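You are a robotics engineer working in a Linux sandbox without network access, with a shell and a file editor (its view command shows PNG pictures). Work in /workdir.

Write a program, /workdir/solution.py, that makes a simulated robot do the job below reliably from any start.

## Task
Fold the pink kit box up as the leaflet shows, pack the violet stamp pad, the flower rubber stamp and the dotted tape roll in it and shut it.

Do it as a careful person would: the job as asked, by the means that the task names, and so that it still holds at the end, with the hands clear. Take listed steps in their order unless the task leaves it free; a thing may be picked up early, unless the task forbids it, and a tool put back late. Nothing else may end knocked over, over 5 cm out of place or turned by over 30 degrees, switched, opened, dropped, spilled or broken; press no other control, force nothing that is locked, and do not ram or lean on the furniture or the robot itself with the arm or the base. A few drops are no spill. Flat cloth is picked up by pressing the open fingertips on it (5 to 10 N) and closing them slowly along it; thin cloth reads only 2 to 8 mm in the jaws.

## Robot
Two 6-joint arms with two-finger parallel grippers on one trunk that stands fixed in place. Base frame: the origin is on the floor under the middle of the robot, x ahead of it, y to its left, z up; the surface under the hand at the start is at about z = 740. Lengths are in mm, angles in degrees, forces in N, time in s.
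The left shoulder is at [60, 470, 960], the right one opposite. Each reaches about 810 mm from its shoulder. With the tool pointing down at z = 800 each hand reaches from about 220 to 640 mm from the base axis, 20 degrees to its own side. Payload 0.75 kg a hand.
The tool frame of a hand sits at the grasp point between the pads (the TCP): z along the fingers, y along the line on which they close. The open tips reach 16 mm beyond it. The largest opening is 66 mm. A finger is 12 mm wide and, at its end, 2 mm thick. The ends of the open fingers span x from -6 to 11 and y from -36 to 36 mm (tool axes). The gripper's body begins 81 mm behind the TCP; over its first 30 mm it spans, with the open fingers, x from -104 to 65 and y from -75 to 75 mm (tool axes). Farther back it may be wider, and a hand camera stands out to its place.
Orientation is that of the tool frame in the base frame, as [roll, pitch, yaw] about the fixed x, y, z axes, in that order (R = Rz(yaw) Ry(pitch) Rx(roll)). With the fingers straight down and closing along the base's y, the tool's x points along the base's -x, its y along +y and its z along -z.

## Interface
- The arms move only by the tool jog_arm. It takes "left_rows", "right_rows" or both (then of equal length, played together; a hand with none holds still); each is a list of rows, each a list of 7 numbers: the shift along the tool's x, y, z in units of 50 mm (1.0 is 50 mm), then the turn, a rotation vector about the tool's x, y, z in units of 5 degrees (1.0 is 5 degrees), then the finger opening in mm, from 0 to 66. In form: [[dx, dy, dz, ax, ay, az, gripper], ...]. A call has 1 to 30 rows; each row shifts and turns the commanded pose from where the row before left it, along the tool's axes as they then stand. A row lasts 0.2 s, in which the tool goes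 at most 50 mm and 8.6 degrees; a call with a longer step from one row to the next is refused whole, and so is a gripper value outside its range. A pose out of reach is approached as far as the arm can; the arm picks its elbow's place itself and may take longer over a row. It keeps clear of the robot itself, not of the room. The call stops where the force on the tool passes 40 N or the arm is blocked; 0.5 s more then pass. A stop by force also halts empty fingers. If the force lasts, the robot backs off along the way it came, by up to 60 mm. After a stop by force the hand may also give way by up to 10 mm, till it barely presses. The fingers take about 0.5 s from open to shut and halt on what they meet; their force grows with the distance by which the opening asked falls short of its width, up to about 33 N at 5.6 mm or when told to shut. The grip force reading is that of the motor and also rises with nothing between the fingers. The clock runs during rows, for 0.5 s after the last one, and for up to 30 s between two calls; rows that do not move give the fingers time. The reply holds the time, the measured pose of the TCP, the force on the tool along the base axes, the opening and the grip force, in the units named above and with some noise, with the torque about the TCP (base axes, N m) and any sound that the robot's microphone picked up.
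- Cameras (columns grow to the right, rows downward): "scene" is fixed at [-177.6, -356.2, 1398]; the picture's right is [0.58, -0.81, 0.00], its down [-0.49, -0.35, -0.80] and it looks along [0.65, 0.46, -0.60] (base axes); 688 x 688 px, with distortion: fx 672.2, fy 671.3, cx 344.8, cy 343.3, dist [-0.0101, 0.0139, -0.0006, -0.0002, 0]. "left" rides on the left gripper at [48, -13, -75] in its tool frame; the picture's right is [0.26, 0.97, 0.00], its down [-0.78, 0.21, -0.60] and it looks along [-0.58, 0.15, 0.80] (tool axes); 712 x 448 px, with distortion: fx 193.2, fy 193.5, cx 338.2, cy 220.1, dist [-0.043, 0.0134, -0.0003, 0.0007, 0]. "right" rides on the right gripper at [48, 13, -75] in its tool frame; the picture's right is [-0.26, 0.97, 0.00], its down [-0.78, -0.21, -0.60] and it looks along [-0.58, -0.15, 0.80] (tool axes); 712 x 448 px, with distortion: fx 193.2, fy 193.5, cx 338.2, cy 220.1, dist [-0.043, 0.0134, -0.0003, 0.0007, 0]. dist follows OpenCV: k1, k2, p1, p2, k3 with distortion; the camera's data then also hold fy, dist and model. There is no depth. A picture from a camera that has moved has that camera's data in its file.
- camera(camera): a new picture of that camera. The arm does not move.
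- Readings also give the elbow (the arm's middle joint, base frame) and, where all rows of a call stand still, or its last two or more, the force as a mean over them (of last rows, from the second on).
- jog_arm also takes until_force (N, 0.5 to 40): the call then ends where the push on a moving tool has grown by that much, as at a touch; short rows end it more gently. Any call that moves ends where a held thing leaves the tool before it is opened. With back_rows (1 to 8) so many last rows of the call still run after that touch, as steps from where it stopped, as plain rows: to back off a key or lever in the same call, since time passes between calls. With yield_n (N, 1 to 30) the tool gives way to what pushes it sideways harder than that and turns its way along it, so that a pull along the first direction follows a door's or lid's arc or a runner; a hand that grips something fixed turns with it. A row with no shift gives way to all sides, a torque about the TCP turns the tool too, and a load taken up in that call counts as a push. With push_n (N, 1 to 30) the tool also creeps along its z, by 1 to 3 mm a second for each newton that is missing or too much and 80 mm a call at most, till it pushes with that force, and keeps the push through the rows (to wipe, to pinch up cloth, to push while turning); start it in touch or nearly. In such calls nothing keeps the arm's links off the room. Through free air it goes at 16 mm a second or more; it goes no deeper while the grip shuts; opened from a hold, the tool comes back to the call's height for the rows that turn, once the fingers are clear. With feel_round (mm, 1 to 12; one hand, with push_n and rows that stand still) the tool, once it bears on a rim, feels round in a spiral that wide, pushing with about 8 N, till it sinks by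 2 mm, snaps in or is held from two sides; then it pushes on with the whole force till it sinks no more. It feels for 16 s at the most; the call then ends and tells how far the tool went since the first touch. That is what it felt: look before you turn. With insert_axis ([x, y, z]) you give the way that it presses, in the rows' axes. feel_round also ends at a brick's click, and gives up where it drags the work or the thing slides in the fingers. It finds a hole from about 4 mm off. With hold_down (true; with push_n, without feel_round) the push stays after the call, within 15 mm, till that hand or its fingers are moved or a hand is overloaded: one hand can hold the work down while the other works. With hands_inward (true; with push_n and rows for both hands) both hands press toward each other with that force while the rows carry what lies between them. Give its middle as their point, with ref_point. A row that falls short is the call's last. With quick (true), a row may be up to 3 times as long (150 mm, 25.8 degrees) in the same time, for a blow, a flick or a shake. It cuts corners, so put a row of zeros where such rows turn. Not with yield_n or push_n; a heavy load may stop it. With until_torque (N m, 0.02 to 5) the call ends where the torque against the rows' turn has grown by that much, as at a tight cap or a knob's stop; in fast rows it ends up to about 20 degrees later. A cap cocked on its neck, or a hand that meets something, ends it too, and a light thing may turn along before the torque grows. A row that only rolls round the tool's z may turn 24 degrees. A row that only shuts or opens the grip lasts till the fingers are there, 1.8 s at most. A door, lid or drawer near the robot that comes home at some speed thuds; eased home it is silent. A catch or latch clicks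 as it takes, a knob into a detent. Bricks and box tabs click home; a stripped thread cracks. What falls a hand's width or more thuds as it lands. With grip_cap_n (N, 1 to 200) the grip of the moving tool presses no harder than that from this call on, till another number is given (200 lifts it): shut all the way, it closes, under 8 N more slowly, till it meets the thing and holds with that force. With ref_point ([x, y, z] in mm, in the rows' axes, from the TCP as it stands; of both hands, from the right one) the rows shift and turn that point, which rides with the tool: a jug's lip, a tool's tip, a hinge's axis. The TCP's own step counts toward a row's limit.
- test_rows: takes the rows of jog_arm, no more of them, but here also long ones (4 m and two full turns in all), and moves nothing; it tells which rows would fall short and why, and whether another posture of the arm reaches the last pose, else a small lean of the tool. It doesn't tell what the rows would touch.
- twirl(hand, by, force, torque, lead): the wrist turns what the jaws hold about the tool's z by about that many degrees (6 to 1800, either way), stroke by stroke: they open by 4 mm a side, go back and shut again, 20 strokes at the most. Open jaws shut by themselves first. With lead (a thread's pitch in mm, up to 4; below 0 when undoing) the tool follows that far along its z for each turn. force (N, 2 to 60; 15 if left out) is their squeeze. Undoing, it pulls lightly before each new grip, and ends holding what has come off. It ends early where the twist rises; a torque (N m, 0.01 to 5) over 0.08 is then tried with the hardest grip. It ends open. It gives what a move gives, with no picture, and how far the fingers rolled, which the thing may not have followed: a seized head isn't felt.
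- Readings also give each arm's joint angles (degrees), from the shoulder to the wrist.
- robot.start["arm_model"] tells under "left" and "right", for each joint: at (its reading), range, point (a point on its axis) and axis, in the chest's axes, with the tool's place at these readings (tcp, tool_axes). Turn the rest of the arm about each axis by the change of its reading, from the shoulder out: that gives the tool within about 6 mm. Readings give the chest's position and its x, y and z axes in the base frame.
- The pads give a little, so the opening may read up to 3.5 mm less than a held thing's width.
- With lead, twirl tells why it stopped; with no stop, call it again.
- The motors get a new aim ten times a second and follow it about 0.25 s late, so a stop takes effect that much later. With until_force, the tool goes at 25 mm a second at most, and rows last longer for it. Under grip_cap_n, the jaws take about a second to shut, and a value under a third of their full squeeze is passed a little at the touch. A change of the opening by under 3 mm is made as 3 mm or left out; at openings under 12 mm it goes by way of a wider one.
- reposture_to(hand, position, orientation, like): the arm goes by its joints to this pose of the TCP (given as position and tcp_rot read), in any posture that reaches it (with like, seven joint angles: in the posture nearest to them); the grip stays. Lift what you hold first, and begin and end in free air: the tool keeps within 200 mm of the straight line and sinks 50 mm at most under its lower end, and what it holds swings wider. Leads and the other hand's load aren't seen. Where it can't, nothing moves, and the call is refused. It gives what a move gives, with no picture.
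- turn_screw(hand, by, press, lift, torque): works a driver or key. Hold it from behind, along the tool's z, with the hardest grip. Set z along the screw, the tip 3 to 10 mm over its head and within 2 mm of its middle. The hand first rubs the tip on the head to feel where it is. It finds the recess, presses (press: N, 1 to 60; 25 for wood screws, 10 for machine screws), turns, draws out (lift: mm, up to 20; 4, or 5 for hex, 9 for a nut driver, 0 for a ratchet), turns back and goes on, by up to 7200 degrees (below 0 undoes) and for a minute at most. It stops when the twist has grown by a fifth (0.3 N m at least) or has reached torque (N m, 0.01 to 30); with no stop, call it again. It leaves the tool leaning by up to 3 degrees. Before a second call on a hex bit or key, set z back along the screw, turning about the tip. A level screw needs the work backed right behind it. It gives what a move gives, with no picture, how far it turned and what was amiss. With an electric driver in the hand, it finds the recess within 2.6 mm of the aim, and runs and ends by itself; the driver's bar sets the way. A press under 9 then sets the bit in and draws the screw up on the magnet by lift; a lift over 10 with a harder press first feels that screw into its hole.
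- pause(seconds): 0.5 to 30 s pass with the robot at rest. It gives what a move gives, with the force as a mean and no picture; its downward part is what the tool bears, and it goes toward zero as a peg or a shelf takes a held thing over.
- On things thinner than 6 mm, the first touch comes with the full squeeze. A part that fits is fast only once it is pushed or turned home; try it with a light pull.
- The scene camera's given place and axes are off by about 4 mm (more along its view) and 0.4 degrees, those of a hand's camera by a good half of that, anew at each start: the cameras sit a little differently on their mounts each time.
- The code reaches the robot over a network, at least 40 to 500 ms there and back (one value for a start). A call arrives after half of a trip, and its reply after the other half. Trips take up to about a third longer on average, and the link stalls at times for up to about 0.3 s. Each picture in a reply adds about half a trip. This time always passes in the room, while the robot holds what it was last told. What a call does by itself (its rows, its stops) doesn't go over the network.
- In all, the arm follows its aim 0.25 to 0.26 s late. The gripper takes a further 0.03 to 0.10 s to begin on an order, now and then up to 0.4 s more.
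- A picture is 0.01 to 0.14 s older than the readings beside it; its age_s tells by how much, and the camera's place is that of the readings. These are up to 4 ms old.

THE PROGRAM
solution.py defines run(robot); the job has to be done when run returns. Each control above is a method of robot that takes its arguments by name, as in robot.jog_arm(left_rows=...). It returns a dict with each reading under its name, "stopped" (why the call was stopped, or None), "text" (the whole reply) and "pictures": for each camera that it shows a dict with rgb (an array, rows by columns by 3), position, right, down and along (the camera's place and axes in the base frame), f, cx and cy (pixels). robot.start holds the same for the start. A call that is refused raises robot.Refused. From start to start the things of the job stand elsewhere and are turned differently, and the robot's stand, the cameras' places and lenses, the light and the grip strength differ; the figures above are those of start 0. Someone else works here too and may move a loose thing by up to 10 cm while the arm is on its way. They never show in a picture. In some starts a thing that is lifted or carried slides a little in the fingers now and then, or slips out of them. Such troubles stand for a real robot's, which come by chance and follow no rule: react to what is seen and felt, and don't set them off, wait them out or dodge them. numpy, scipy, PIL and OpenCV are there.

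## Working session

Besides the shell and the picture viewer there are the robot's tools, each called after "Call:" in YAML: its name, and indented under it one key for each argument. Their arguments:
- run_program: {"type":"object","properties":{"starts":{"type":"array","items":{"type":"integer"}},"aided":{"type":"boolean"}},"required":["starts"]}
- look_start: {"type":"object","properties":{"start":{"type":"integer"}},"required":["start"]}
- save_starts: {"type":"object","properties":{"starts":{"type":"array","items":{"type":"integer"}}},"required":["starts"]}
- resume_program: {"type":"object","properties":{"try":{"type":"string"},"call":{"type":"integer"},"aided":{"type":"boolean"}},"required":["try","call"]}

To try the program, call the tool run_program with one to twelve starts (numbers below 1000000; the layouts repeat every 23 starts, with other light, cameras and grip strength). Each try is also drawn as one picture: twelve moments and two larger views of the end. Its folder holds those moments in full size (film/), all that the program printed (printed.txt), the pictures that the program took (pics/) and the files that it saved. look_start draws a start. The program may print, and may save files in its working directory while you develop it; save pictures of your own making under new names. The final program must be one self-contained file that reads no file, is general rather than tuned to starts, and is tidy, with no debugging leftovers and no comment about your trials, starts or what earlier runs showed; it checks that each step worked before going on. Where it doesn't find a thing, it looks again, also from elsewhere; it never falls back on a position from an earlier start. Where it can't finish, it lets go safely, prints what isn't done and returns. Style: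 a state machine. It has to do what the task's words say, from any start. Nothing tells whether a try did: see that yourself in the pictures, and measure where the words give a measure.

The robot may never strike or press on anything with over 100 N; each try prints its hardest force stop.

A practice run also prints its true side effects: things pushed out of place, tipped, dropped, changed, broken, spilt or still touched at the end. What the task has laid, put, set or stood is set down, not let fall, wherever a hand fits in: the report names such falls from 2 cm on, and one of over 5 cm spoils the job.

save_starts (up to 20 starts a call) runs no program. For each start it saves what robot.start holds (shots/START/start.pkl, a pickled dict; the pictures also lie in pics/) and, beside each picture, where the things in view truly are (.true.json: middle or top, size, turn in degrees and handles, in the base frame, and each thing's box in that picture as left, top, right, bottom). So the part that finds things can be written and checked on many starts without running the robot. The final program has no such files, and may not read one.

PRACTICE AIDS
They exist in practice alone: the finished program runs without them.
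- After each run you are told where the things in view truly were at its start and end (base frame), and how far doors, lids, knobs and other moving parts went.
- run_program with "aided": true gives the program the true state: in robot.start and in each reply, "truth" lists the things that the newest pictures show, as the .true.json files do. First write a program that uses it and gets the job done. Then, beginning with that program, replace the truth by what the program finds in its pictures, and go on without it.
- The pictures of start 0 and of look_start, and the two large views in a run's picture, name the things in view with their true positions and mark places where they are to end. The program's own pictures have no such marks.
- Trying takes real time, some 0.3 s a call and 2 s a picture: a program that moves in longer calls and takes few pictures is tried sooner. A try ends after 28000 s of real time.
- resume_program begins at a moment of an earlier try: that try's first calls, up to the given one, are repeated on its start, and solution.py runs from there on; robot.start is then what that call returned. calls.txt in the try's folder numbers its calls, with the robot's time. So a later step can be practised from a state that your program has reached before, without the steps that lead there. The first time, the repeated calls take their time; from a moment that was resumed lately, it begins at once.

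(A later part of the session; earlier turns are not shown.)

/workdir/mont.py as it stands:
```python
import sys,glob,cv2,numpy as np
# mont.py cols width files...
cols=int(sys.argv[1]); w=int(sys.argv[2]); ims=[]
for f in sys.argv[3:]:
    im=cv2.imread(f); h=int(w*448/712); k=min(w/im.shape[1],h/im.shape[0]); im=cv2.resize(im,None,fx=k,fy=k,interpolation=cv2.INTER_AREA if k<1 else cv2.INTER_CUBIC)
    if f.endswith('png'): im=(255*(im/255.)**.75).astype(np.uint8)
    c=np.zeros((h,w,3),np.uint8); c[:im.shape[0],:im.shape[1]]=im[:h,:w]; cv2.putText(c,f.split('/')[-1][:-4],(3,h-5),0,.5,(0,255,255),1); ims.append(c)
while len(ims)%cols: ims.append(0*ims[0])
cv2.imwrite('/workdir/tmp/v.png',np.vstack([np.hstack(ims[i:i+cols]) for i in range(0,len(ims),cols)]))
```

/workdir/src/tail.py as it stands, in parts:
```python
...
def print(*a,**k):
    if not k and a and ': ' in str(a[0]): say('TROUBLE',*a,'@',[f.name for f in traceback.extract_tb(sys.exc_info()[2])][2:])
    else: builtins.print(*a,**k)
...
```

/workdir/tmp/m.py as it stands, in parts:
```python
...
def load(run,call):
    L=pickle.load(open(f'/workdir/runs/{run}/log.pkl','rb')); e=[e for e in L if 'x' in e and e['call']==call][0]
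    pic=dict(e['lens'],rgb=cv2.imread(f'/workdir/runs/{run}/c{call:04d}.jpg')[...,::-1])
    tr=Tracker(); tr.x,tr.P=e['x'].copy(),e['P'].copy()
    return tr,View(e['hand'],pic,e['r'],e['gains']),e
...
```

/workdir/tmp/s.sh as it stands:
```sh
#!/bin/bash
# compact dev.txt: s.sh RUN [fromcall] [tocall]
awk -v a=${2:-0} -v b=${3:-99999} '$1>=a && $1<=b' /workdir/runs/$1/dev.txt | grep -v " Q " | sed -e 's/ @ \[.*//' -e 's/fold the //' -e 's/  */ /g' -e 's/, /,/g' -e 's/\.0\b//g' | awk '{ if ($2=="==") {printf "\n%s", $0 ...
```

```bash
cd /workdir; cat src/6_job.py; cat src/tail.py; cat build.py
```

```text
# ---------------------------------------------------------------- the states of the job

# For each panel that is pried and swept: its station, the spots that it is seen from, how it is pried (inset,
# place along the crease, side) and swept (place, lean, tilt, side), the angles that it is taken to at first and
# at most, its least and wanted set, and where the box is held.
FOLDS = {
    'right side': dict(station='right side', seen=([(0, 0), (125, 0)], 0), pry=(11, 45, 1), sweep=(45, 5, 10, -1),
                       tops=(135, 141), sets=(77, 81), held=[('base', x, y) for x in (-30, 0) for y in (-50, -25)]),
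    'left side': dict(station='left side', seen=([(0, 0), (-125, 0)], 0), pry=(11, -45, -1), sweep=(-45, 10, 0, -1),
                      tops=(134, 141), sets=(77, 81), held=[('base', x, y) for x in (30, 0) for y in (-50, -25)]),
    'left wing': dict(station='lid', seen=([(0, 195), (-115, 195)], 0), pry=(18, -215, 1), sweep=(-215, 10, 0, -1),
                      tops=(149, 170), sets=(87, 91), held=[('lid', x, y) for x in (0, 30, 60) for y in (140, 165)]),
    'right wing': dict(station='lid', seen=([(0, 195), (115, 195)], 0), pry=(18, 218, 1), sweep=(215, 10, 20, 1),
                       tops=(149, 170), sets=(87, 91), held=[('lid', x, y) for x in (-40, 0) for y in (140, 165)]),
    'flap': dict(station='lid', seen=([(0, 165), (0, 280)], 1), pry=(18, 0, 1), sweep=(-40, 20, 0, 1),
                 tops=(120, 150), sets=(66, 73), held=[('lid', x, y) for x in (-40, 0, 30) for y in (140, 165)]),
}
CALIBRATION = [((340, 110, 940), 50, 0, 0), ((400, 30, 880), 60, 25, 50),
               ((330, 60, 870), 80, 20, -50), ((420, 100, 860), 30, 10, 0)]


def balance(rig, view):
    """Sets a camera's white balance so that the card has its known colour."""
    card = view.paint(rig.tracker.camera(view), outlines(rig.tracker.poses())) * (view.card > .5)
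    colour = np.median(view.rgb[card > 0], axis=0)
    rig.gains[view.hand] = rig.gains[view.hand] * CARD_COLOUR * colour.sum() / colour


def survey(rig):
    """Finds the blank, learns the arms' errors from it, and maps the table."""
    park(rig, *HANDS)
    views = []
    for hand, way in ('left', 1), ('right', -1):
        view = find_box(rig, hand, fingers=True)
        balance(rig, view)
        for (x, y, z), toward, tilt, roll in CALIBRATION:
            middle = np.clip(app(rig.tracker.box(), MIDDLE)[1] - 90, 0, 70)
            travel(rig, hand, pose(pointing(-toward * way, tilt, roll * way), [x, y * way + middle, z]), 66)
            if not rig.tracker.update(rig.snap(hand), fingers=True):
                find_box(rig, hand, fingers=True)
        for x, y in (300, 170), (500, 170), (430, 340):
            views.append(look_down(rig, hand, np.array([x, y * way, TABLE]), [0, 1, 0], 320))
            rig.tracker.update(views[-1])
        park(rig, hand)
    inspect(rig, 'left', [MIDDLE[:2]], 1, 330)
    rig.table = Table(rig.tracker, views)


def fold_panel(rig, name):
    """Folds a side wall, a wing or the flap until it stays at its angle."""
    way, top = FOLDS[name], None
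    (first, most), (least, wanted) = way['tops'], way['sets']
    for attempt in range(8):
        inspect(rig, 'left', *way['seen'], 220, {name: (0, 105)})
        angle = rig.angle(name)
        if angle >= least or top == most and angle > least - 7:
            return
        bring_to(rig, way['station'])
        if angle < (20 if top else 9):
            pry(rig, 'left', attempt, name, *way['pry'])
            top = None
        else:
            top = min(top + (wanted - angle) / KEEPS, most) if top and angle > 60 else first
            sweep(rig, 'left', name, *way['sweep'], top, way['held'])
    raise Trouble(f'the {name} does not stay up')


def fold_ear(rig, name, wanted):
    """Turns an ear inward until it stays at about the wanted angle."""
    hand, side, part, panel = ('left', -1, 'back ears', 'front wall') if 'back' in name else (
        'right', 1, 'front', 'back wall')
    for _ in range(3):
        inspect(rig, hand, [(0, -40 * side)], 0, 240, {name: (0, 90), PANELS[name][0]: (60, 96)})
        if rig.angle(name) > wanted - 12:
            return
        bring_to(rig, part)
        twist_ear(rig, hand, name, side, wanted / KEEPS, [(panel, x, 105 * side) for x in (0, -40, 40)])
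    raise Trouble(f'the {name} does not stay in')


def fold_front(rig):
    """Raises the front wall and rolls the wall top and inner wall over the ears until the tabs click."""
    seen = [(0, -50), (0, -150)], 1, 240
    for attempt in range(10):
        if rig.angle('front wall') > 20:
            inspect(rig, 'right', *seen, {'front wall': (0, 90), 'inner wall': (0, 100)})
        if rig.angle('front wall') > 80:
            rig.tracker.expect_all(LOCKED, 1)
            inspect(rig, 'right', *seen)
            click_tabs(rig, 'right')
            if rig.clicks:
                return park(rig, 'right')
            continue
        flat = rig.angle('front wall') <= 20
        if flat:
            rig.tracker.expect('inner wall', 0, .01)
            inspect(rig, 'right', *seen, {'wall top': (0, 30)})
        bring_to(rig, 'front')
        if flat and rig.angle('wall top') < 7:
            pry(rig, 'right', attempt, 'wall top', 7, 0, -1, top=35)
        else:
            roll_front(rig, 'right', ROLL if flat else reroll(*map(rig.angle, lineage('inner wall'))))
            lock_front(rig, 'right')
    raise Trouble('the tabs do not click')


def inspect_lid(rig, hand, lid=(-6, 6)):
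    return inspect(rig, hand, [(0, 70)], 1, 330, {'back wall': (0, 90), 'lid': lid})


def raise_back(rig):
    """Stands the back wall up, with the lid on it, and holds it there until it has taken its set."""
    inspect_lid(rig, 'left')
    if rig.angle('back wall') > 33:
        return
    bring_to(rig, 'lid')
    F = rig.tracker.crease('back wall')
    hold(rig, 'right', [('base', x, y) for y in (0, -20) for x in (0, 30, -30)], lid_path(F, (15, 0), (90, 8))[::3],
         panel_poses(rig.tracker.box(), {**rig.tracker.angles(), 'back wall': 90}))
    for _ in range(3):
        if rig.angle('back wall') + .7 * rig.angle('lid') < 9:
            lift_lid(rig, 'left')
            inspect(rig, 'left', [(0, 190)], 0, 260, {'back wall': (0, 30)})
    if rig.angle('back wall') < 7:
        raise Trouble('the lid does not stay off the table')
    push_lid(rig, 'left', get_behind_lid(rig, 'left'), (90, 8))
    rig.tracker.expect('back wall', 45, 6)
    rig.wait(30)
    push_lid(rig, 'left', (90, 8), (35, 0))
    rig.go('left', pose(p=F[:3, 0] * 35) @ rig.aim('left'))
    park(rig, 'left')
    unhold(rig, 'right')
    park(rig, 'right')
    inspect_lid(rig, 'left')
    if rig.angle('back wall') < 28:
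        raise Trouble('the back wall has not come up')


def pack(rig):
    """Puts the items in the box, side by side, and sees that each lies in its place."""
    for _ in range(8):
        view = inspect(rig, 'right', [(0, -10)], 0, 250)
        due = [item for item in rig.items if not (sight_item(rig, item, view, 2000) and is_packed(rig, item))]
        if not due:
            return
        inside_box = [item for item in due if item.place is not None and floor_under(rig, item.place)]
        item, box = (inside_box or due)[0], rig.tracker.box()
        find_items(rig, [item])
        if not is_packed(rig, item):
            yaws = (90, 270) if item.size[0] > 50 or item.size[1] < 30 else (0, 180)
            move_item(rig, item, app(box, [*item.slot, 0]), [yaw_of(box) + yaw for yaw in yaws], 68)
    raise Trouble('the items do not lie in their places')


def shut(rig):
    """Brings the lid over with its wings inside the side walls, tucks the flap in and presses the lid home."""
    for _ in range(3):
        inspect(rig, 'right', [(0, 40), (-110, 0)], 1, 300, {'lid': (0, 96), 'back wall': (28, 88)})
        slope = 180 - rig.angle('back wall') - rig.angle('lid')
        if slope < 6:
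            return
        if slope > 16:
            steady(rig, 'right')
            back, lid = get_behind_lid(rig, 'left')
            push_lid(rig, 'left', (back, lid), (90, min(lid + 4, 49)), (90, 51))
            tuck(rig, 'right')
            push_lid(rig, 'left', (90, 77), (90, 90))
            rig.tracker.expect_all(SHUT, 2)
            press_lid(rig, 'left')
        else:
            rig.tracker.expect_all(SHUT, 2)
            hold(rig, 'right', [('lid', x, 228) for x in (0, -30)], [(rig.aim('left'), 66)], force=8)
            press_lid(rig, 'right')
    raise Trouble('the lid does not stay shut')


def let_go(rig):
    """Takes the load off both hands, frees the fingers and draws the hands back, the one that holds the box last."""
    for hand in sorted(HANDS, key=lambda hand: hand == rig.holder):
        for _ in range(3):
            try:
                T = rig.now(hand)
                if T[2, 3] < above_all(rig, hand, T)[2, 3]:
                    rig.go(hand, T)
                    if rig.opening(hand) > rig.arms[hand].grip + 1:
                        rig.jaws(hand, 24 if rig.opening(hand) < 5 else 66)
                    rig.go(hand, up(T @ pose(p=[0, 0, -20]), 10), step=8)
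                park(rig, hand)
                break
            except Trouble:
                continue


# state: what it does, with what; each leads to the next
STATES = {
    'survey': (survey,),
    'place the blank': (bring_to, 'right side'),
    'fold the right side': (fold_panel, 'right side'),
    'fold the left side': (fold_panel, 'left side'),
    'fold the right back ear': (fold_ear, 'right back ear', 88),
    'fold the left back ear': (fold_ear, 'left back ear', 88),
    'fold the right front ear': (fold_ear, 'right front ear', 77),
    'fold the left front ear': (fold_ear, 'left front ear', 88),
    'fold the front': (fold_front,),
    'fold the left wing': (fold_panel, 'left wing'),
    'fold the right wing': (fold_panel, 'right wing'),
    'fold the flap': (fold_panel, 'flap'),
    'raise the back wall': (raise_back,),
    'pack the items': (pack,),
    'shut the lid': (shut,),
}
TRIES = 5


def work(rig, state):
    """Runs the state machine from the given state on."""
    names, troubles = list(STATES) + ['done'], Counter()
    while state != 'done':
        action, *arguments = STATES[state]
        try:
            action(rig, *arguments)
            state = names[names.index(state) + 1]
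        except (Trouble, rig.robot.Refused) as trouble:
            print(f'{state}: {trouble}')
            let_go(rig)
            troubles[state] += 1
            if troubles[state] == TRIES:
                print('Not done:', ', '.join(names[names.index(state):-1]))
                return
    let_go(rig)
    print('The box is folded, packed and shut.')


def run(robot):
    work(Rig(robot), 'survey')


# ======== DEV ONLY
import pickle, time, traceback, builtins, functools
LOG=[]; OUT=open('dev.txt','w'); G={'calls':0,'truth':{},'depth':0,'t':0}
def say(*a): print(G['calls'],*a,file=OUT,flush=True)
def short(n): return ''.join(w[0] for w in n.split())
def tname(n): return n.replace('pink kit box ','').replace('lid wing','wing').replace('lid flap','flap')
class Spy:
    def __init__(s,robot): s.robot=robot; s.start=robot.start; s.Refused=robot.Refused
    def __getattr__(s,name):
        def call(**kw):
            if G['calls']>MAXC: raise SystemExit
            r=getattr(s.robot,name)(**kw); G['calls']+=1; G['t']=r.get('time',G['t'])
            if name=='camera':
                G['truth']={tname(t['name']):t for t in r.get('truth',[])}
                cv2.imwrite(f'c{G["calls"]:04d}.jpg',r['pictures'][kw['camera']]['rgb'][...,::-1],[1,97,cv2.IMWRITE_JPEG_SAMPLING_FACTOR,cv2.IMWRITE_JPEG_SAMPLING_FACTOR_444])
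            else:
                if r['stopped']: say('STOP',r['stopped'][:70])
                for l in r['text'].splitlines():
                    if l.startswith('heard'): say(l[:60])
                LOG.append(dict(call=G['calls'],r={k:v for k,v in r.items() if k not in('pictures','truth')}))
            return r
        return call
def wrap_fn(owner,name,after):
    f=getattr(owner,name) if owner else globals()[name]
    @functools.wraps(f)
    def g(*a,**k):
        out=f(*a,**k); after(out,*a,**k); return out
    setattr(owner,name,g) if owner else globals().__setitem__(name,g)
def overlay(tr,v,name):
    im=np.uint8(255*np.clip(v.rgb[...,::-1]/255,0,1)**.8)
    for P in outlines(tr.poses()): cv2.polylines(im,[np.int32(project(v.lens,tr.camera(v),P)*16)],True,(255,80,0),1,cv2.LINE_AA,4)
    cv2.imwrite(name,im)
_update=Tracker.update
def update(tr,v,fingers=False):
    e=dict(call=G['calls'],hand=v.hand,lens={k:x for k,x in v.lens.items() if k!='rgb'},r=G['rig'].reading,gains=G['rig'].gains[v.hand],x=tr.x.copy(),P=tr.P.copy(),truth=G['truth'])
    e['r']={k:x for k,x in e['r'].items() if k not in('pictures','truth')}
    ok=_update(tr,v,fingers); LOG.append(e); overlay(tr,v,f'v{G["calls"]:04d}.jpg')
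    if v.fit<.7: say('fit',v.hand,round(v.fit,2))
    return ok
Tracker.update=update
def tru(n): return G['truth'].get(n,{}).get('now')
def after_inspect(v,rig,hand,spot,axis,d,hinges=None):
    b=rig.tracker.box(); t=G['truth'].get('pink kit box')
    say(' insp',[int(x) for x in (*b[:2,3],yaw_of(b))],'' if hinges or not t else (*t['centre'][:2],t['yaw']),*[f'{short(n)} {rig.angle(n):.0f}/{tru(n)}' for n in hinges or {}])
wrap_fn(None,'inspect',after_inspect)
wrap_fn(None,'pry',lambda ok,rig,*a,**k:say(' pry'))
wrap_fn(None,'sweep',lambda _,rig,hand,name,*a:say(' sweep',round(a[4])))
wrap_fn(None,'move_item',lambda h,rig,item,goal,*a:say(' moved',item.name,h,np.round(goal[:2])))
FULL={'stamp pad':'violet stamp pad','rubber stamp':'flower rubber stamp','tape roll':'dotted tape roll'}
def after_find(out,item,view,*a):
    t=G['truth'].get(FULL[item.name]); LOG.append(dict(call=G['calls'],item=item.name,out=out,camera=a[0],lens={k:x for k,x in view.lens.items() if k!='rgb'},gains=G['rig'].gains[view.hand],truth=t))
    if out[0]>.1 and (not t or out[0]<.4 or out[2]!=item.flat_size or norm(out[1][:2]-t['centre'][:2])>14): say(' item?',item.name,round(out[0],2),np.round(out[1]),out[2][2],t and (t['centre'],t['yaw'],t['tilt']))
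wrap_fn(Item,'find',after_find)
_choose=choose
def choose(options,rating,cost,purpose):
    o=_choose(options,rating,cost,purpose); m=rating(*o)
    if m<.3: say(' tight',purpose,np.array(o).tolist(),round(m,2))
    return o
def print(*a,**k):
    if not k and a and ': ' in str(a[0]): say('TROUBLE',*a,'@',[f.name for f in traceback.extract_tb(sys.exc_info()[2])][2:])
    else: builtins.print(*a,**k)
import sys
def probe(rig,tag,cams=('right',)):
    t={}
    for c in cams: rig.robot.camera(camera=c); t.update(G['truth'])
    r=rig.reading
    say(' P',tag,*[f"{short(n)}={e['now']:.0f}" for n,e in sorted(t.items()) if 'now' in e and any(k in n for k in PROBE[1:])],*[f"{h[0]}:F{np.round(r[h+'_ft_force']).astype(int).tolist()}m{np.round(rig.miss(h)).astype(int).tolist()}g{r[h+'_gripper_width']:.0f}" for h in PROBEH])
_follow=Rig.follow
def follow(rig,hand,path,**o):
    if PROBE and any(f.name in PROBE[0].split('+') for f in traceback.extract_stack()[-3:-1]) and len(path)>2:
        for i in range(0,len(path),CHUNK): _follow(rig,hand,path[i:i+CHUNK],**o); probe(rig,i+CHUNK,PROBEC)
    else: _follow(rig,hand,path,**o)
Rig.follow=follow
_play=Rig.play
def play(rig,tracks,*a,**o):
    _play(rig,tracks,*a,**o); st=[f.name for f in traceback.extract_stack()]
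    for fns,keys in PLAYP:
        hit=[n for n in st if n in fns.split('+')]
        if hit and not {'travel','park','inspect','touch','settle'}&set(st) and ('push_lid' not in hit or 'shut' in st):
            rig.robot.camera(camera='scene'); t=G['truth']; r=rig.reading; b=t.get('pink kit box')
            say(' Q',hit[-1],*[f"{short(n)}={e['now']:.0f}" for n,e in sorted(t.items()) if 'now' in e and any(k in n for k in keys.split(','))],b and np.round(b['centre'][:2]).astype(int).tolist(),*[f"{h[0]}:F{np.round(r[h+'_ft_force']).astype(int).tolist()}m{np.round(rig.miss(h)).astype(int).tolist()}" for h in tracks]); break
Rig.play=play
PLAYP=[]; MAXC=1700
CHUNK=4; PROBEH=('right',); PROBEC=('scene','right')
def staged(name,f):
    def g(rig,*a):
        if name==UNTIL: raise KeyboardInterrupt
        robot,rig.robot=rig.robot,None; rig.reading={k:x for k,x in rig.reading.items() if k not in('pictures','truth')}
        pickle.dump(dict(rig.__dict__,state=name,arms={h:x.__dict__ for h,x in rig.arms.items()},tracker=rig.tracker.__dict__,table=rig.table and rig.table.__dict__,items=[(i.place,i.size) for i in rig.items]),open(f'm{G["calls"]}.pkl','wb')); rig.robot=robot
        say('==',name,round(G['t'])); f(rig,*a)
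    return g
for _n,(_f,*_a) in STATES.items(): STATES[_n]=(staged(_n,_f),*_a)
def run(robot):
    rig=G['rig']=Rig(Spy(robot)); state='survey'
    if RESUME:
        ds=[(pickle.load(open(f'/workdir/runs/{r}/m{c}.pkl','rb')),int(c)) for r,c in RESUME]
        d,G['calls']=min(ds,key=lambda e:abs(e[0]['reading']['time']-robot.start['time'])); state=d.pop('state'); d.pop('robot')
        for h,x in d.pop('arms').items(): rig.arms[h].__dict__.update(x)
        rig.tracker.__dict__.update(d.pop('tracker')); t=d.pop('table')
        if t: rig.table=Table.__new__(Table); rig.table.__dict__.update(t)
        for i,(p,s) in zip(rig.items,d.pop('items')): i.place,i.size=p,s
        rig.__dict__.update(d); say('resumed')
    try: work(rig,state)
    except KeyboardInterrupt: staged(UNTIL+' ',lambda r:None)(rig); d=pickle.load(open(f'm{G["calls"]}.pkl','rb')); d['state']=UNTIL; pickle.dump(d,open(f'm{G["calls"]}.pkl','wb'))
    except SystemExit: say('ABORT')
    except Exception: say(traceback.format_exc()[-600:]); raise
    finally: pickle.dump(LOG,open('log.pkl','wb'))
import sys,glob
# build.py final | build.py [until=STATE] [resume=RUN:CALL,...] [probe=fn+fn,key,key] [x=python]
s=''.join(open(f).read() for f in sorted(glob.glob('/workdir/src/[0-9]_*.py'))); open('/workdir/tmp/prog.py','w').write(s)
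o=dict(a.split('=',1) for a in sys.argv[1:] if '=' in a)
if 'final' not in sys.argv:
    r=o.get('resume'); p=o.get('probe'); s+=open('/workdir/src/tail.py').read()+f"UNTIL={o.get('until')!r}; RESUME={[e.split(':') for e in r.split(',')] if r else None!r}; PROBE={p and p.split(',')!r}\n"+o.get('x','')+'\n'
open('/workdir/solution.py','w').write(s); compile(s,'solution.py','exec'); print(len(s.splitlines()),'lines')
```

```bash
cd /workdir; cat src/5_move.py; cat tmp/lidtest.py | head -60; cat tmp/expo.py; ls runs | tail -20
```

```text
# ---------------------------------------------------------------- moving the items

CARRY_GRIP = 14


def search_region(rig):
    return (distance_to(~rig.table.top) > 24) & (PLAN[..., 0] < 700) & (PLAN[..., 1] < 380)


def sight_item(rig, item, view, reach):
    """Looks for the item within so many mm of where it was, and tells whether it is there."""
    region = search_region(rig)
    if item.place is not None:
        region = region & (norm(PLAN - item.place[:2], axis=-1) < reach)
    share, place, size = item.find(view, rig.tracker.camera(view), rig.table, region)
    if share > .3:
        item.place, item.size = place, size
    return share > .3


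def find_items(rig, items):
    """Looks over the table, from one place after another, until each of the items has been seen."""
    spots = [item.place[:2] for item in items if item.place is not None][:1]
    spots += [(470, -220), (340, -220), (560, -200), rig.tracker.box()[:2, 3], (320, 60), (520, 60), (420, 250)]
    for x, y in spots:
        view = look_down(rig, 'right' if y < 100 else 'left', np.array([x, y, TABLE]), [0, 1, 0], 300)
        items = [item for item in items if not sight_item(rig, item, view, 2000)]
        if not items:
            return
    raise Trouble(f'the {items[0].name} is not to be found')


def to_neighbours(rig, item):
    """A plan of the distance to the other items."""
    return distance_to(on_plan([other.footprint() for other in rig.items
                                if other is not item and other.place is not None]))


def plan_carry(rig, item, goal, yaws, height):
    """The hand, grasp and path that take the item to the goal (a place) at one of the yaws."""
    poses, room, (length, width, _) = rig.tracker.poses(), to_neighbours(rig, item), item.size
    turns = range(0, 360, 30 if item.is_round and length == width else 90 if length == width else 180)
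    opening = min(width + 18, 66)

    def carry(hand, twist, tilt, yaw):
        start = item.pose() @ pose(Rz(rad(twist)))
        R = Ry(rad(tilt)) @ fingers_down([0, 1])
        tip = lowest_tip(R, opening)
        grasp = at(R, [(R @ (tip - [2.5, 0, TIP - 7]))[0], 0, 3 + floor_under(rig, item.place)], tip)
        end = flat_pose(goal[0], goal[1], yaw, TABLE + floor_under(rig, goal) - floor_under(rig, item.place))
        return [T @ grasp for T in (start, up(start, height), up(end, height), end)]

    def rating(hand, *option):
        pick, lifted, over, put = carry(hand, *option)
        tips = [app(T, [(x, y * (w / 2 + 6), 0) for x in (-7, 12) for y in (-1, 1)])
                for T, w in ((pick, opening), (put, width + 10))]
        mark = min(plan_value(room, np.concatenate(tips)[:, :2]).min() / 10 - .4, 1.06)
        swung = deg(norm(turn_of(pick[:3, :3].T @ put[:3, :3])))
        way = [between(lifted, over, t) for t in (0, .25, .5, .75, 1)]
        path = [(T, opening, poses) for T in (pick, *way)] + [(put, width + 10, poses)]
        return min(mark, rate(rig, hand, path, fingers_clear=True)) if swung < 130 else -9
    hand, *option = choose(product(HANDS, turns, (0, -15, 15, -30, 30), yaws), rating,
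                           lambda hand, twist, tilt, yaw: abs(tilt) / 100 + .15 * (hand == 'left'),
                           'carry the ' + item.name)
    return hand, opening, carry(hand, *option)


def floor_under(rig, place):
    return 2 * HALF * bool(plan_value(np.float32(on_plan(outlines(rig.tracker.poses()))), [place[:2]])[0] > .5)


def move_item(rig, item, goal, yaws, height):
    """Picks the item up, carries it the given height over the table and sets it down at the goal."""
    hand, opening, (pick, lifted, over, put) = plan_carry(rig, item, goal, yaws, height)
    for _ in range(4):
        looked_with, place = hand, item.place
        travel(rig, hand, pick @ pose(p=[-25, 0, -70]), 66)
        if not sight_item(rig, item, rig.snap(hand), 130):
            raise Trouble(f'the {item.name} is not where it was')
        hand, opening, (pick, lifted, over, put) = plan_carry(rig, item, goal, yaws, height)
        if hand == looked_with and norm(item.place[:2] - place[:2]) < 20:
            break
    else:
        raise Trouble(f'the {item.name} is not seen clearly')
    if deg(norm(turn_of(rig.aim(hand)[:3, :3].T @ pick[:3, :3]))) > 40:
        travel(rig, hand, up(pick, 60), 66)
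    rig.go(hand, up(pick, item.size[2] + 8), grip=opening, free=True)
    rig.go(hand, pick, step=6)
    if rig.miss(hand)[2] > 6:
        raise Trouble(f'a finger came down on the {item.name}')
    rig.jaws(hand, 0, rows=7, cap=CARRY_GRIP)
    item.set_down = False

    def holds():
        return -7 < rig.opening(hand) - item.size[1] < 4

    def release(T):
        rig.go(hand, up(T, -1.5), step=4)
        rig.jaws(hand, item.size[1] + 11)
        rig.go(hand, up(T, 10), up(T, 60))
    try:
        for T, step in (lifted, 10), (over, 18), (up(put, 14), 10):
            if not holds():
                raise Trouble(f'the {item.name} is not in the fingers')
            rig.go(hand, T, step=step, free=T is over)
        rig.settle(hand, 1)
    except Trouble:
        if holds():
            rig.go(hand, up(rig.aim(hand), lifted[2, 3] - rig.aim(hand)[2, 3]), lifted, up(pick, 14))
            release(pick)
        raise
    item.place, item.set_down = np.array([*goal[:2], yaw_of(put @ inv(pick) @ item.pose())]), holds()
    release(put)


def is_packed(rig, item):
    """Whether the item was set down in the box, clear of where the wings, the flap and the other items go."""
    corners = app(inv(rig.tracker.box()), item.footprint())
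    x, y = corners[:, 0], corners[:, 1]
    in_slot = abs(x.mean() - item.slot[0]) < 7 and np.abs(x).max() < 82
    return item.set_down and in_slot and -54 < y.min() and y.max() < 62


# ---------------------------------------------------------------- moving the blank

MIDDLE = np.array([0, 58., 0])      # of the flat blank
# where the base lies for the work on each part, and how far off it may be along x and y
STATIONS = {'right side': (390, 110, 12, 25), 'left side': (404, 110, 10, 30), 'back ears': (395, 110, 20, 25),
            'front': (390, -70, 14, 28), 'lid': (397, -82, 13, 30)}
DRAG_SPOTS = [('lid', 0, 150), ('inner wall', 0, -150), ('base', 0, 0), ('lid', 0, 220), ('front wall', 0, -95),
              *[(panel, x * way, y) for way in (-1, 1)
                for panel, x, y in (('lid', 70, 150), ('lid', 70, 220), ('front wall', 70, -95))],
              ('right side', 118, 0), ('left side', -118, 0)]


def station(part):
    """The box's pose for the work on a part: square to the robot."""
    return flat_pose(*STATIONS[part][:2], 0, TABLE + HALF)


def slid(A, B, t):
    """The pose part of the way from A to B, turning about the blank's middle."""
    return at(between(A, B, t)[:3, :3], app(A, MIDDLE) * (1 - t) + app(B, MIDDLE) * t, MIDDLE)


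def trail(rig, poses):
    """The cells of the plan that the card passes over on its way through the poses."""
    shapes = outlines(panel_poses(np.eye(4), rig.tracker.angles()))
    way = [slid(A, B, t) for A, B in zip(poses, poses[1:]) for t in np.linspace(0, 1, 5)]
    return on_plan([app(T, points) for T in way for points in shapes])


def route(rig, goal):
    """The poses by which the box goes to the goal; a long turn is made in stages, where there is room."""
    box = rig.tracker.box()
    yaw = yaw_of(box)
    if abs(yaw) < 48:
        return [box, goal]
    others = rig.table.taken | ~rig.table.top & (PLAN[..., 0] > rig.table.edge + 100)
    others = distance_to(others & (to_neighbours(rig, None) > 25)) < 12

    def staged(x, y, whole):
        yaws = np.linspace(whole, 0, int(abs(whole) / 40) + 2)[:-1]
        return [box, *[at(Rz(rad(a)), [x, y, box[2, 3]], MIDDLE) for a in yaws], goal]
    options = product(np.arange(rig.table.edge + 70, 470, 25), range(-60, 181, 40), (yaw, yaw - 360 * np.sign(yaw)))
    way = staged(*min(options, key=lambda o: (trail(rig, staged(*o)) & others).sum() + abs(o[2]) / 10
                      + abs(o[0] - 400) / 4 + norm(app(box, MIDDLE)[:2] - o[:2]) / 10))
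    return way if norm(way[1][:3, 3] - box[:3, 3]) > 30 else [box] + way[2:]


def clear_the_way(rig, poses):
    """Sets aside the items that the card or the hands would meet from here until the front wall is up."""
    front = station('front')
    busy = trail(rig, poses + [station('left side')][:int(rig.angle('left side') < 45)])
    if rig.angle('front wall') < 20:
        lane = [(-95, 100), (-95, -190), (-30, -200), (-30, -330), (30, -330), (30, -200), (95, -190), (95, 100)]
        busy |= on_plan([app(front, np.c_[lane, np.zeros(8)])])
    room = distance_to(busy)
    for _ in range(6):
        due = [item for item in rig.items if plan_value(room, item.footprint()[:, :2]).min() < 14]
        if not due:
            return
        item = due[0]
        blocked = (rig.table.taken & (to_neighbours(rig, None) > 25)) | ~rig.table.top
        spare = np.min([room - 18, to_neighbours(rig, item) - 28, distance_to(blocked) - 16], 0) - item.radius()
        score = np.minimum(spare, 8) * 25 - norm(PLAN - [front[0, 3] + 130, -310], axis=-1)
        score -= 5 * np.maximum(norm(PLAN - shoulder('right')[:2], axis=-1) - 580, 0)
        goal = PLAN[np.unravel_index(score.argmax(), score.shape)]
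        rig.table.taken &= distance_to(on_plan([item.footprint()])) > 25
        move_item(rig, item, goal, range(0, 360, 45), 45 if rig.angle('left side') < 10 else 70)
        find_items(rig, [item])
    raise Trouble('there is no room for the items')


def drag(rig, goal):
    """Slides the box to the goal with a fingertip of each hand pressed on it."""
    box, tip, force = rig.tracker.box(), np.array([11, 0, TIP]), 8
    spots = [(x, y, HALF) for panel, x, y in DRAG_SPOTS if all(abs(rig.angle(n)) < 6 for n in lineage(panel))]

    def fingertip(hand, place):
        tilt = np.clip((norm((place - shoulder(hand))[:2]) - 480) / 5.5, 8, 42)
        return pointing(bearing(hand, place), tilt), place, tip

    def rating(*pair):
        ends = np.array([app(T, pair) for T in (box, slid(box, goal, .5), goal)])
        marks = [rate(rig, hand, [(at(*fingertip(hand, p)), 8, None) for p in ends[:, i]])
                 for i, hand in enumerate(HANDS)]
        return min(*marks, (ends[:, 0, 1] - ends[:, 1, 1]).min() / 60 - 2, (ends[..., 0].min() - rig.table.edge) / 30)
    pair = choose(product(spots, spots), rating,
                  lambda a, b: (spots.index(a) + spots.index(b)) / 100, 'slide the box')
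    for hand, spot in zip(HANDS, pair):
        travel(rig, hand, up(at(*fingertip(hand, app(rig.tracker.box(), spot))), 30), 8)
        rig.see(hand, 2)
        touch(rig, hand, *fingertip(hand, app(rig.tracker.box(), spot)), force)
    box = rig.tracker.box()
    tracks, rows = {}, int(norm(app(goal, pair) - app(box, pair), axis=1).max() / 8) + 3
    for hand in HANDS:
        spot = app(inv(box) @ rig.aim(hand), tip)
        way = [app(slid(box, goal, t), spot) for t in np.linspace(0, 1, rows)]
        tracks[hand] = [(rig.joints(hand, at(*fingertip(hand, b))), 8, force * (DOWN + .35 * unit(b - a)))
                        for a, b in zip(way, way[1:])]
    rig.play(tracks)
    rig.tracker.place(goal)
    rig.tracker.loosen(6)
    for hand in HANDS:
        unhold(rig, hand)


def bring_to(rig, part):
    """Brings the box to the station for a part, unless it is near enough."""
    goal, slack = station(part), STATIONS[part][2:]
    for attempt in range(20):
        box = rig.tracker.box()
        off = goal[:3, 3] - box[:3, 3]
        if (np.abs(off[:2]) < slack).all() and abs(yaw_of(box)) < 5:
            return
        way = route(rig, goal)
        if not attempt and rig.angle('front wall') < 20:
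            find_items(rig, rig.items)
            clear_the_way(rig, way)
        if len(way) == 2:           # the card slips a little under the fingertips, so go past the goal
            way[1] = flat_pose(*(goal[:2, 3] + .13 * off[:2]), -.1 * yaw_of(box), box[2, 3])
        drag(rig, way[1])
        park(rig, 'right')
        inspect(rig, 'left', [MIDDLE[:2]], 1, 330)
    raise Trouble('the box does not come to its place')


import sys,pickle,glob,numpy as np,cv2
sys.path.insert(0,'/workdir/tmp')
from prog import *
def view_of(run,e):
    lens=dict(e['lens']); lens['rgb']=cv2.imread(f'{run}/c{e["call"]:04d}.jpg')[...,::-1]
    return View(e['hand'],lens,e['r'],e['gains'])
cases=[]
for run in sorted(glob.glob('/workdir/runs/05[3-9]*')+glob.glob('/workdir/runs/06*')):
    try: L=pickle.load(open(run+'/log.pkl','rb'))
    except Exception: continue
    E=[e for e in L if 'x' in e and e['truth'].get('lid',{}).get('now',0)>70 and e['truth'].get('back wall',{}).get('now',0)>80 and e['hand']=='right' and e['r']['right_position'][2]>900]
    R={e['call']:e['r'] for e in L if 'r' in e and 'x' not in e}
    for a,b in zip(E[::2],E[1::2]):
        c=max(k for k in range(a['call']) if k not in R and k>0); a=dict(a,call=c,r=R[c-1]); cases.append((run,a,b))
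def trial(fn,label):
    out=[]
    for run,a,b in cases:
        tr=Tracker(); tr.x,tr.P=a['x'].copy(),a['P'].copy(); V=[view_of(run,a),view_of(run,b)]
        tr.postures['right']=V[0].q
        fn(tr,V); A=tr.angles(); t=b['truth']
        out.append((180-A['lid']-A['back wall'],180-t['lid']['now']-t['back wall']['now'],A['back wall'],V[0].fit,V[1].fit))
    out=np.array(out); d=out[:,0]-out[:,1]
    print(label,'bias %.1f sd %.1f'%(d.mean(),d.std()),' '.join(f'{m:.0f}/{t:.0f}' for m,t,*_ in out),'fit',out[:,3:].mean().round(2))
def plain(tr,V):
    for v in V: tr.update(v)
def mk(bs,ls,flap=True):
    def f(tr,V):
        tr.expect('back wall',87.5,bs); tr.expect('lid',90,ls)
        if flap:
            tr.expect('flap',90,1)
            for n in 'left wing','right wing': tr.expect(n,91,1)
            for n in 'left back ear','right back ear': tr.expect(n,89.5,1)
        for v in V: tr.update(v)
    return f
if __name__=='__main__':
    trial(plain,'plain'); trial(mk(.5,4,False),'b.5'); trial(mk(.5,4),'b.5+flap')
import sys,glob,pickle,numpy as np,cv2
sys.path.insert(0,'/workdir/tmp')
from prog import *
rows=[]
for d in sorted(glob.glob('/workdir/shots/*'),key=lambda d:int(d.split('/')[-1])):
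    try: S=pickle.load(open(d+'/start.pkl','rb'))
    except Exception as e: print(d,e); continue
    for h in HANDS:
        im=S['pictures'][h]['rgb']; f=cv2.GaussianBlur(im.astype(np.float32),(0,0),1.5)
        red=(f[...,0]-f[...,1]); m=(red>8)&(np.abs(f[...,1]-f[...,2])<.6*red+6)&(f.sum(-1)>200); m[260:]=0
        g=(red<-8)&(f[...,1]>f[...,2])&(f.sum(-1)>200); g[260:]=0
        rows.append((int(d.split('/')[-1]),h[0],(im.max(-1)>250).mean(),np.median(f[m],0) if m.any() else ZERO,np.median(f[g],0) if g.any() else ZERO,np.median(im)))
rows.sort(key=lambda r:-r[3][1])
print(len(rows))
for r in rows[:22]+rows[30::18]+rows[-4:]: print(r[0],r[1],'sat %.2f'%r[2],r[3].astype(int),r[4].astype(int),r[5])
059_start18
059_start19
059_start20
059_start21
059_start22
059_start8
059_start9
060_start43
060_start46
060_start47
060_start48
060_start49
060_start50
060_start51
060_start52
060_start53
060_start57
060_start59
060_start61
063_start61
```

```bash
cd /workdir; ls runs/060_start47 | head -40; W=300 tmp/s.sh 060_start47 | head -20; python3 mont.py 2 712 $(ls runs/060_start47/c*.jpg | head -4); cat tmp/lt2.py
```

```text
c0004.jpg
c0006.jpg
c0008.jpg
c0010.jpg
c0012.jpg
c0015.jpg
c0017.jpg
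c0019.jpg
c0021.jpg
c0023.jpg
c0026.jpg
c0028.jpg
c0030.jpg
c0032.jpg
c0034.jpg
c0036.jpg
c0038.jpg
c0040.jpg
c0042.jpg
c0044.jpg
c0046.jpg
c0048.jpg
c0051.jpg
c0053.jpg
c0055.jpg
c0057.jpg
c0059.jpg
c0061.jpg
c0063.jpg
c0066.jpg
c0068.jpg
c0070.jpg
c0072.jpg
c0074.jpg
calls.txt
dev.txt
film
film.png
log.pkl
m0.pkl

0 == survey 0 |4 fit left 0.39 |6 fit left 0 |8 fit left 0.52 |10 fit left 0 |12 fit left 0.11 |12 TROUBLE survey: the box is not to be found
13 == survey 30 |15 fit left 0 |17 fit left 0 |19 fit left 0.48 |21 fit left 0 |23 fit left 0 |23 TROUBLE survey: the box is not to be found
24 == survey 51 |28 fit left 0.1 |30 fit left 0.39 |32 fit left 0.01 |36 fit left 0.51 |38 fit left 0.24 |40 fit left 0.1 |42 fit left 0.59 |44 fit left 0.64 |46 fit left 0.32 |48 fit left 0.13 |48 TROUBLE survey: the box is not to be found
49 == survey 103 |53 fit left 0.27 |55 fit left 0.13 |57 fit left 0 |59 fit left 0.16 |61 fit left 0.34 |63 fit left 0.02 |63 TROUBLE survey: the box is not to be found
64 == survey 134 |66 fit left 0.18 |68 fit left 0.03 |70 fit left 0.59 |72 fit left 0.28 |74 fit left 0.41 |74 TROUBLE survey: the box is not to be found
from lidtest import *
def new(tr,V):
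    tr.expect_all(SHUT,2); tr.match(V,{'lid': (0, 96), 'back wall': (28, 88)})
    for v in V: tr.update(v)
trial(new,'new')
```

View /workdir/tmp/v.png

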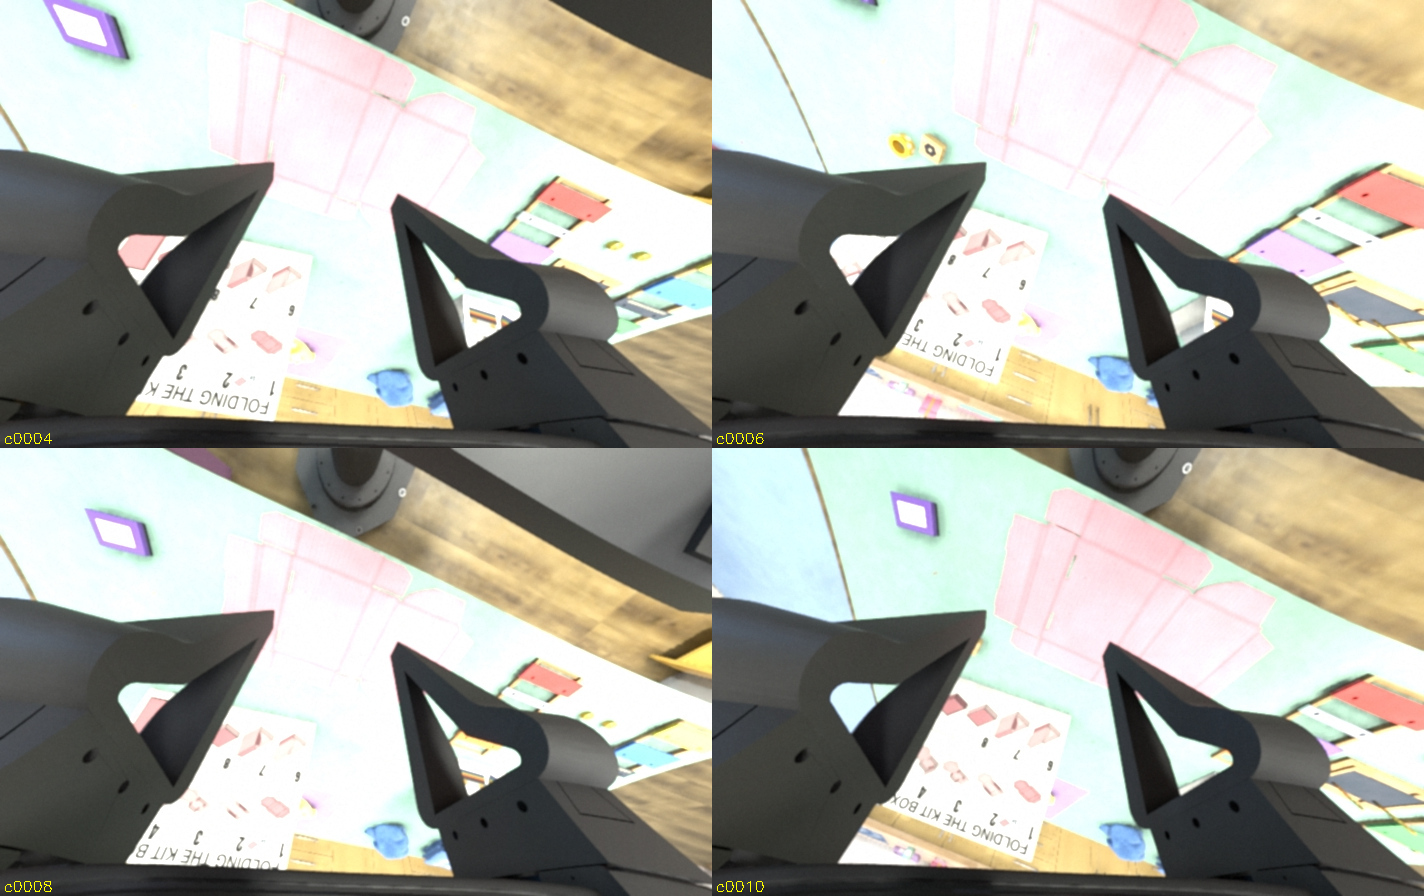

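```bash
cd /workdir; R=runs/060_start47; python3 mont.py 3 500 $R/c0034.jpg $R/c0036.jpg $R/c0038.jpg $R/c0040.jpg $R/c0042.jpg $R/c0044.jpg; python3 - <<'E'
import cv2,glob,numpy as np
for r in '060_start47','060_start46','060_start48':
  for f in sorted(glob.glob(f'/workdir/runs/{r}/c*.jpg'))[:12]:
    im=cv2.imread(f).astype(float); print(r,f[-9:],im.mean().round(),((im/255)**2.2).mean().round(3),np.median(im),(im.max(-1)>250).mean().round(2))
E
```

```text
060_start47 c0004.jpg 170.0 0.548 211.0 0.47
060_start47 c0006.jpg 180.0 0.605 237.0 0.56
060_start47 c0008.jpg 159.0 0.486 156.0 0.4
060_start47 c0010.jpg 166.0 0.523 207.0 0.45
060_start47 c0012.jpg 169.0 0.543 208.0 0.46
060_start47 c0015.jpg 174.0 0.571 222.0 0.5
060_start47 c0017.jpg 177.0 0.589 231.0 0.54
060_start47 c0019.jpg 154.0 0.46 148.0 0.38
060_start47 c0021.jpg 173.0 0.564 223.0 0.49
060_start47 c0023.jpg 173.0 0.563 217.0 0.49
060_start47 c0026.jpg 159.0 0.484 190.0 0.41
060_start47 c0028.jpg 169.0 0.541 198.0 0.48
060_start46 c0004.jpg 99.0 0.188 117.0 0.0
060_start46 c0006.jpg 100.0 0.192 111.0 0.0
060_start46 c0008.jpg 97.0 0.184 107.0 0.01
060_start46 c0010.jpg 103.0 0.2 120.0 0.0
060_start46 c0012.jpg 107.0 0.216 129.0 0.0
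060_start46 c0014.jpg 92.0 0.165 92.0 0.0
060_start46 c0016.jpg 100.0 0.19 124.0 0.0
060_start46 c0018.jpg 106.0 0.215 130.0 0.0
060_start46 c0021.jpg 101.0 0.192 119.0 0.0
060_start46 c0023.jpg 74.0 0.103 85.0 0.0
060_start46 c0025.jpg 97.0 0.191 110.0 0.0
060_start46 c0027.jpg 92.0 0.16 106.0 0.0
060_start48 c0004.jpg 123.0 0.287 150.0 0.0
060_start48 c0006.jpg 114.0 0.25 142.0 0.0
060_start48 c0008.jpg 114.0 0.252 133.0 0.0
060_start48 c0010.jpg 119.0 0.262 146.0 0.0
060_start48 c0012.jpg 125.0 0.287 151.0 0.0
060_start48 c0014.jpg 109.0 0.231 114.0 0.0
060_start48 c0017.jpg 116.0 0.26 131.0 0.01
060_start48 c0019.jpg 122.0 0.286 150.0 0.0
060_start48 c0022.jpg 117.0 0.255 142.0 0.0
060_start48 c0024.jpg 116.0 0.266 121.0 0.05
060_start48 c0026.jpg 120.0 0.295 139.0 0.03
060_start48 c0028.jpg 114.0 0.244 136.0 0.0
```

View /workdir/tmp/v.png

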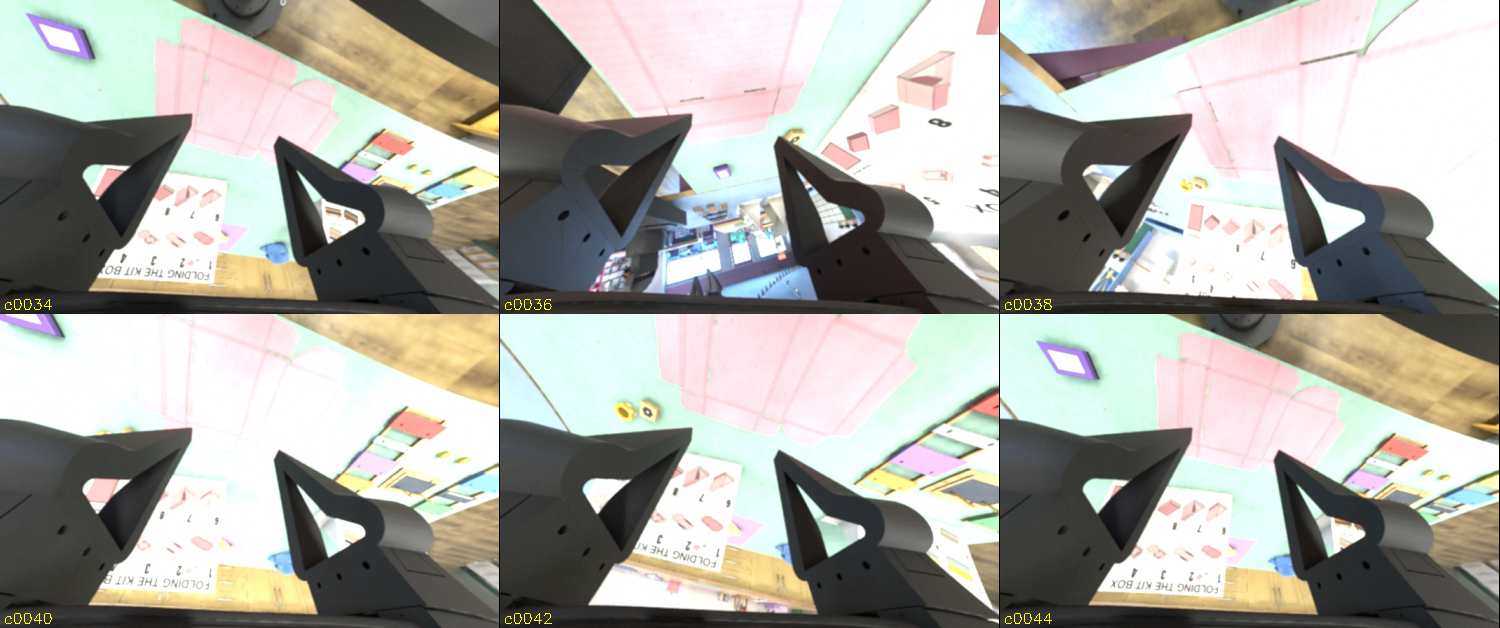

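```bash
cd /workdir; python3 - <<'E'
import cv2,glob,numpy as np,pickle
for r in '060_start47','060_start46':
  L=pickle.load(open(f'/workdir/runs/{r}/log.pkl','rb'))
  for e in [e for e in L if 'x' in e][:36 if r[-1]=='7' else 0]:
    im=cv2.imread(f'/workdir/runs/{r}/c{e["call"]:04d}.jpg').astype(float); print(e['call'],np.round(e['r']['left_position']),np.round(e['r']['left_tcp_rot']),im.mean().round(),(im.min(-1)>250).mean().round(2),im[300:330,40:70].mean().round(1),round(e['r']['time'],1))
E
```

```text
4 [ 397.  137. 1011.] [-180.   -1.  179.] 170.0 0.17 67.5 13.0
6 [ 431.  127. 1005.] [-173.    7. -180.] 180.0 0.2 65.1 15.7
8 [ 338.  100. 1012.] [-180.   -0. -180.] 159.0 0.18 69.1 18.5
10 [ 372.   38. 1009.] [-172.    6. -179.] 166.0 0.07 63.0 21.4
12 [ 396.  248. 1011.] [-179.   -0.  180.] 169.0 0.15 62.5 25.3
15 [ 402.  140. 1013.] [-180.   -0. -180.] 174.0 0.33 71.5 34.9
17 [ 432.  129. 1005.] [-173.    7. -180.] 177.0 0.12 62.7 37.2
19 [ 339.  100. 1012.] [-180.   -0. -180.] 154.0 0.08 64.4 40.0
21 [ 372.   38. 1008.] [-172.    6. -179.] 173.0 0.18 68.2 42.9
23 [ 396.  246. 1010.] [-180.   -0.  180.] 173.0 0.3 65.7 46.8
26 [ 399.  138. 1013.] [-180.   -1.  180.] 159.0 0.06 59.1 56.1
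28 [347. 155. 936.] [175.  -0. 127.] 169.0 0.35 64.7 59.9
30 [ 412.  116. 1008.] [175.   4. 178.] 168.0 0.08 58.7 64.3
32 [ 450.  110. 1001.] [-178.   11.  179.] 182.0 0.33 65.7 67.0
34 [ 357.   80. 1007.] [176.   5. 179.] 152.0 0.06 57.2 70.1
36 [400.  67. 877.] [158.  10.  62.] 162.0 0.16 67.2 75.9
38 [336. 105. 864.] [-170.   14.  143.] 177.0 0.29 59.5 79.9
40 [ 419.  119. 1007.] [175.   3. 176.] 177.0 0.33 65.9 85.2
42 [ 455.  113. 1002.] [-179.   11.  176.] 174.0 0.08 57.3 87.9
44 [ 362.   81. 1008.] [176.   4. 176.] 157.0 0.07 60.0 90.8
46 [364.  54. 989.] [-169.   16.  176.] 178.0 0.2 59.1 94.3
48 [ 417.  232. 1008.] [175.   3. 175.] 175.0 0.28 62.1 97.8
51 [ 421.  119. 1007.] [175.   3. 176.] 161.0 0.05 54.9 108.3
53 [352. 154. 938.] [174.  -1. 124.] 163.0 0.19 60.2 112.7
55 [ 415.  115. 1007.] [175.   3. 175.] 174.0 0.2 62.9 117.0
57 [ 452.  111. 1002.] [-179.   10.  176.] 184.0 0.4 65.4 119.8
59 [ 361.   77. 1012.] [176.   5. 176.] 168.0 0.21 68.0 122.6
61 [364.  51. 990.] [-169.   16.  175.] 176.0 0.16 57.8 126.1
63 [ 414.  228. 1008.] [175.   2. 175.] 177.0 0.35 64.1 129.6
66 [ 417.  113. 1009.] [175.   2. 175.] 173.0 0.15 63.3 140.1
68 [ 448.  106. 1003.] [-178.   10.  175.] 179.0 0.13 59.9 143.1
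70 [ 359.   75. 1013.] [176.   4. 176.] 157.0 0.07 60.1 145.9
72 [363.  51. 989.] [-169.   15.  176.] 177.0 0.18 58.8 149.5
74 [ 413.  226. 1007.] [175.   2. 175.] 166.0 0.07 56.1 153.0
```

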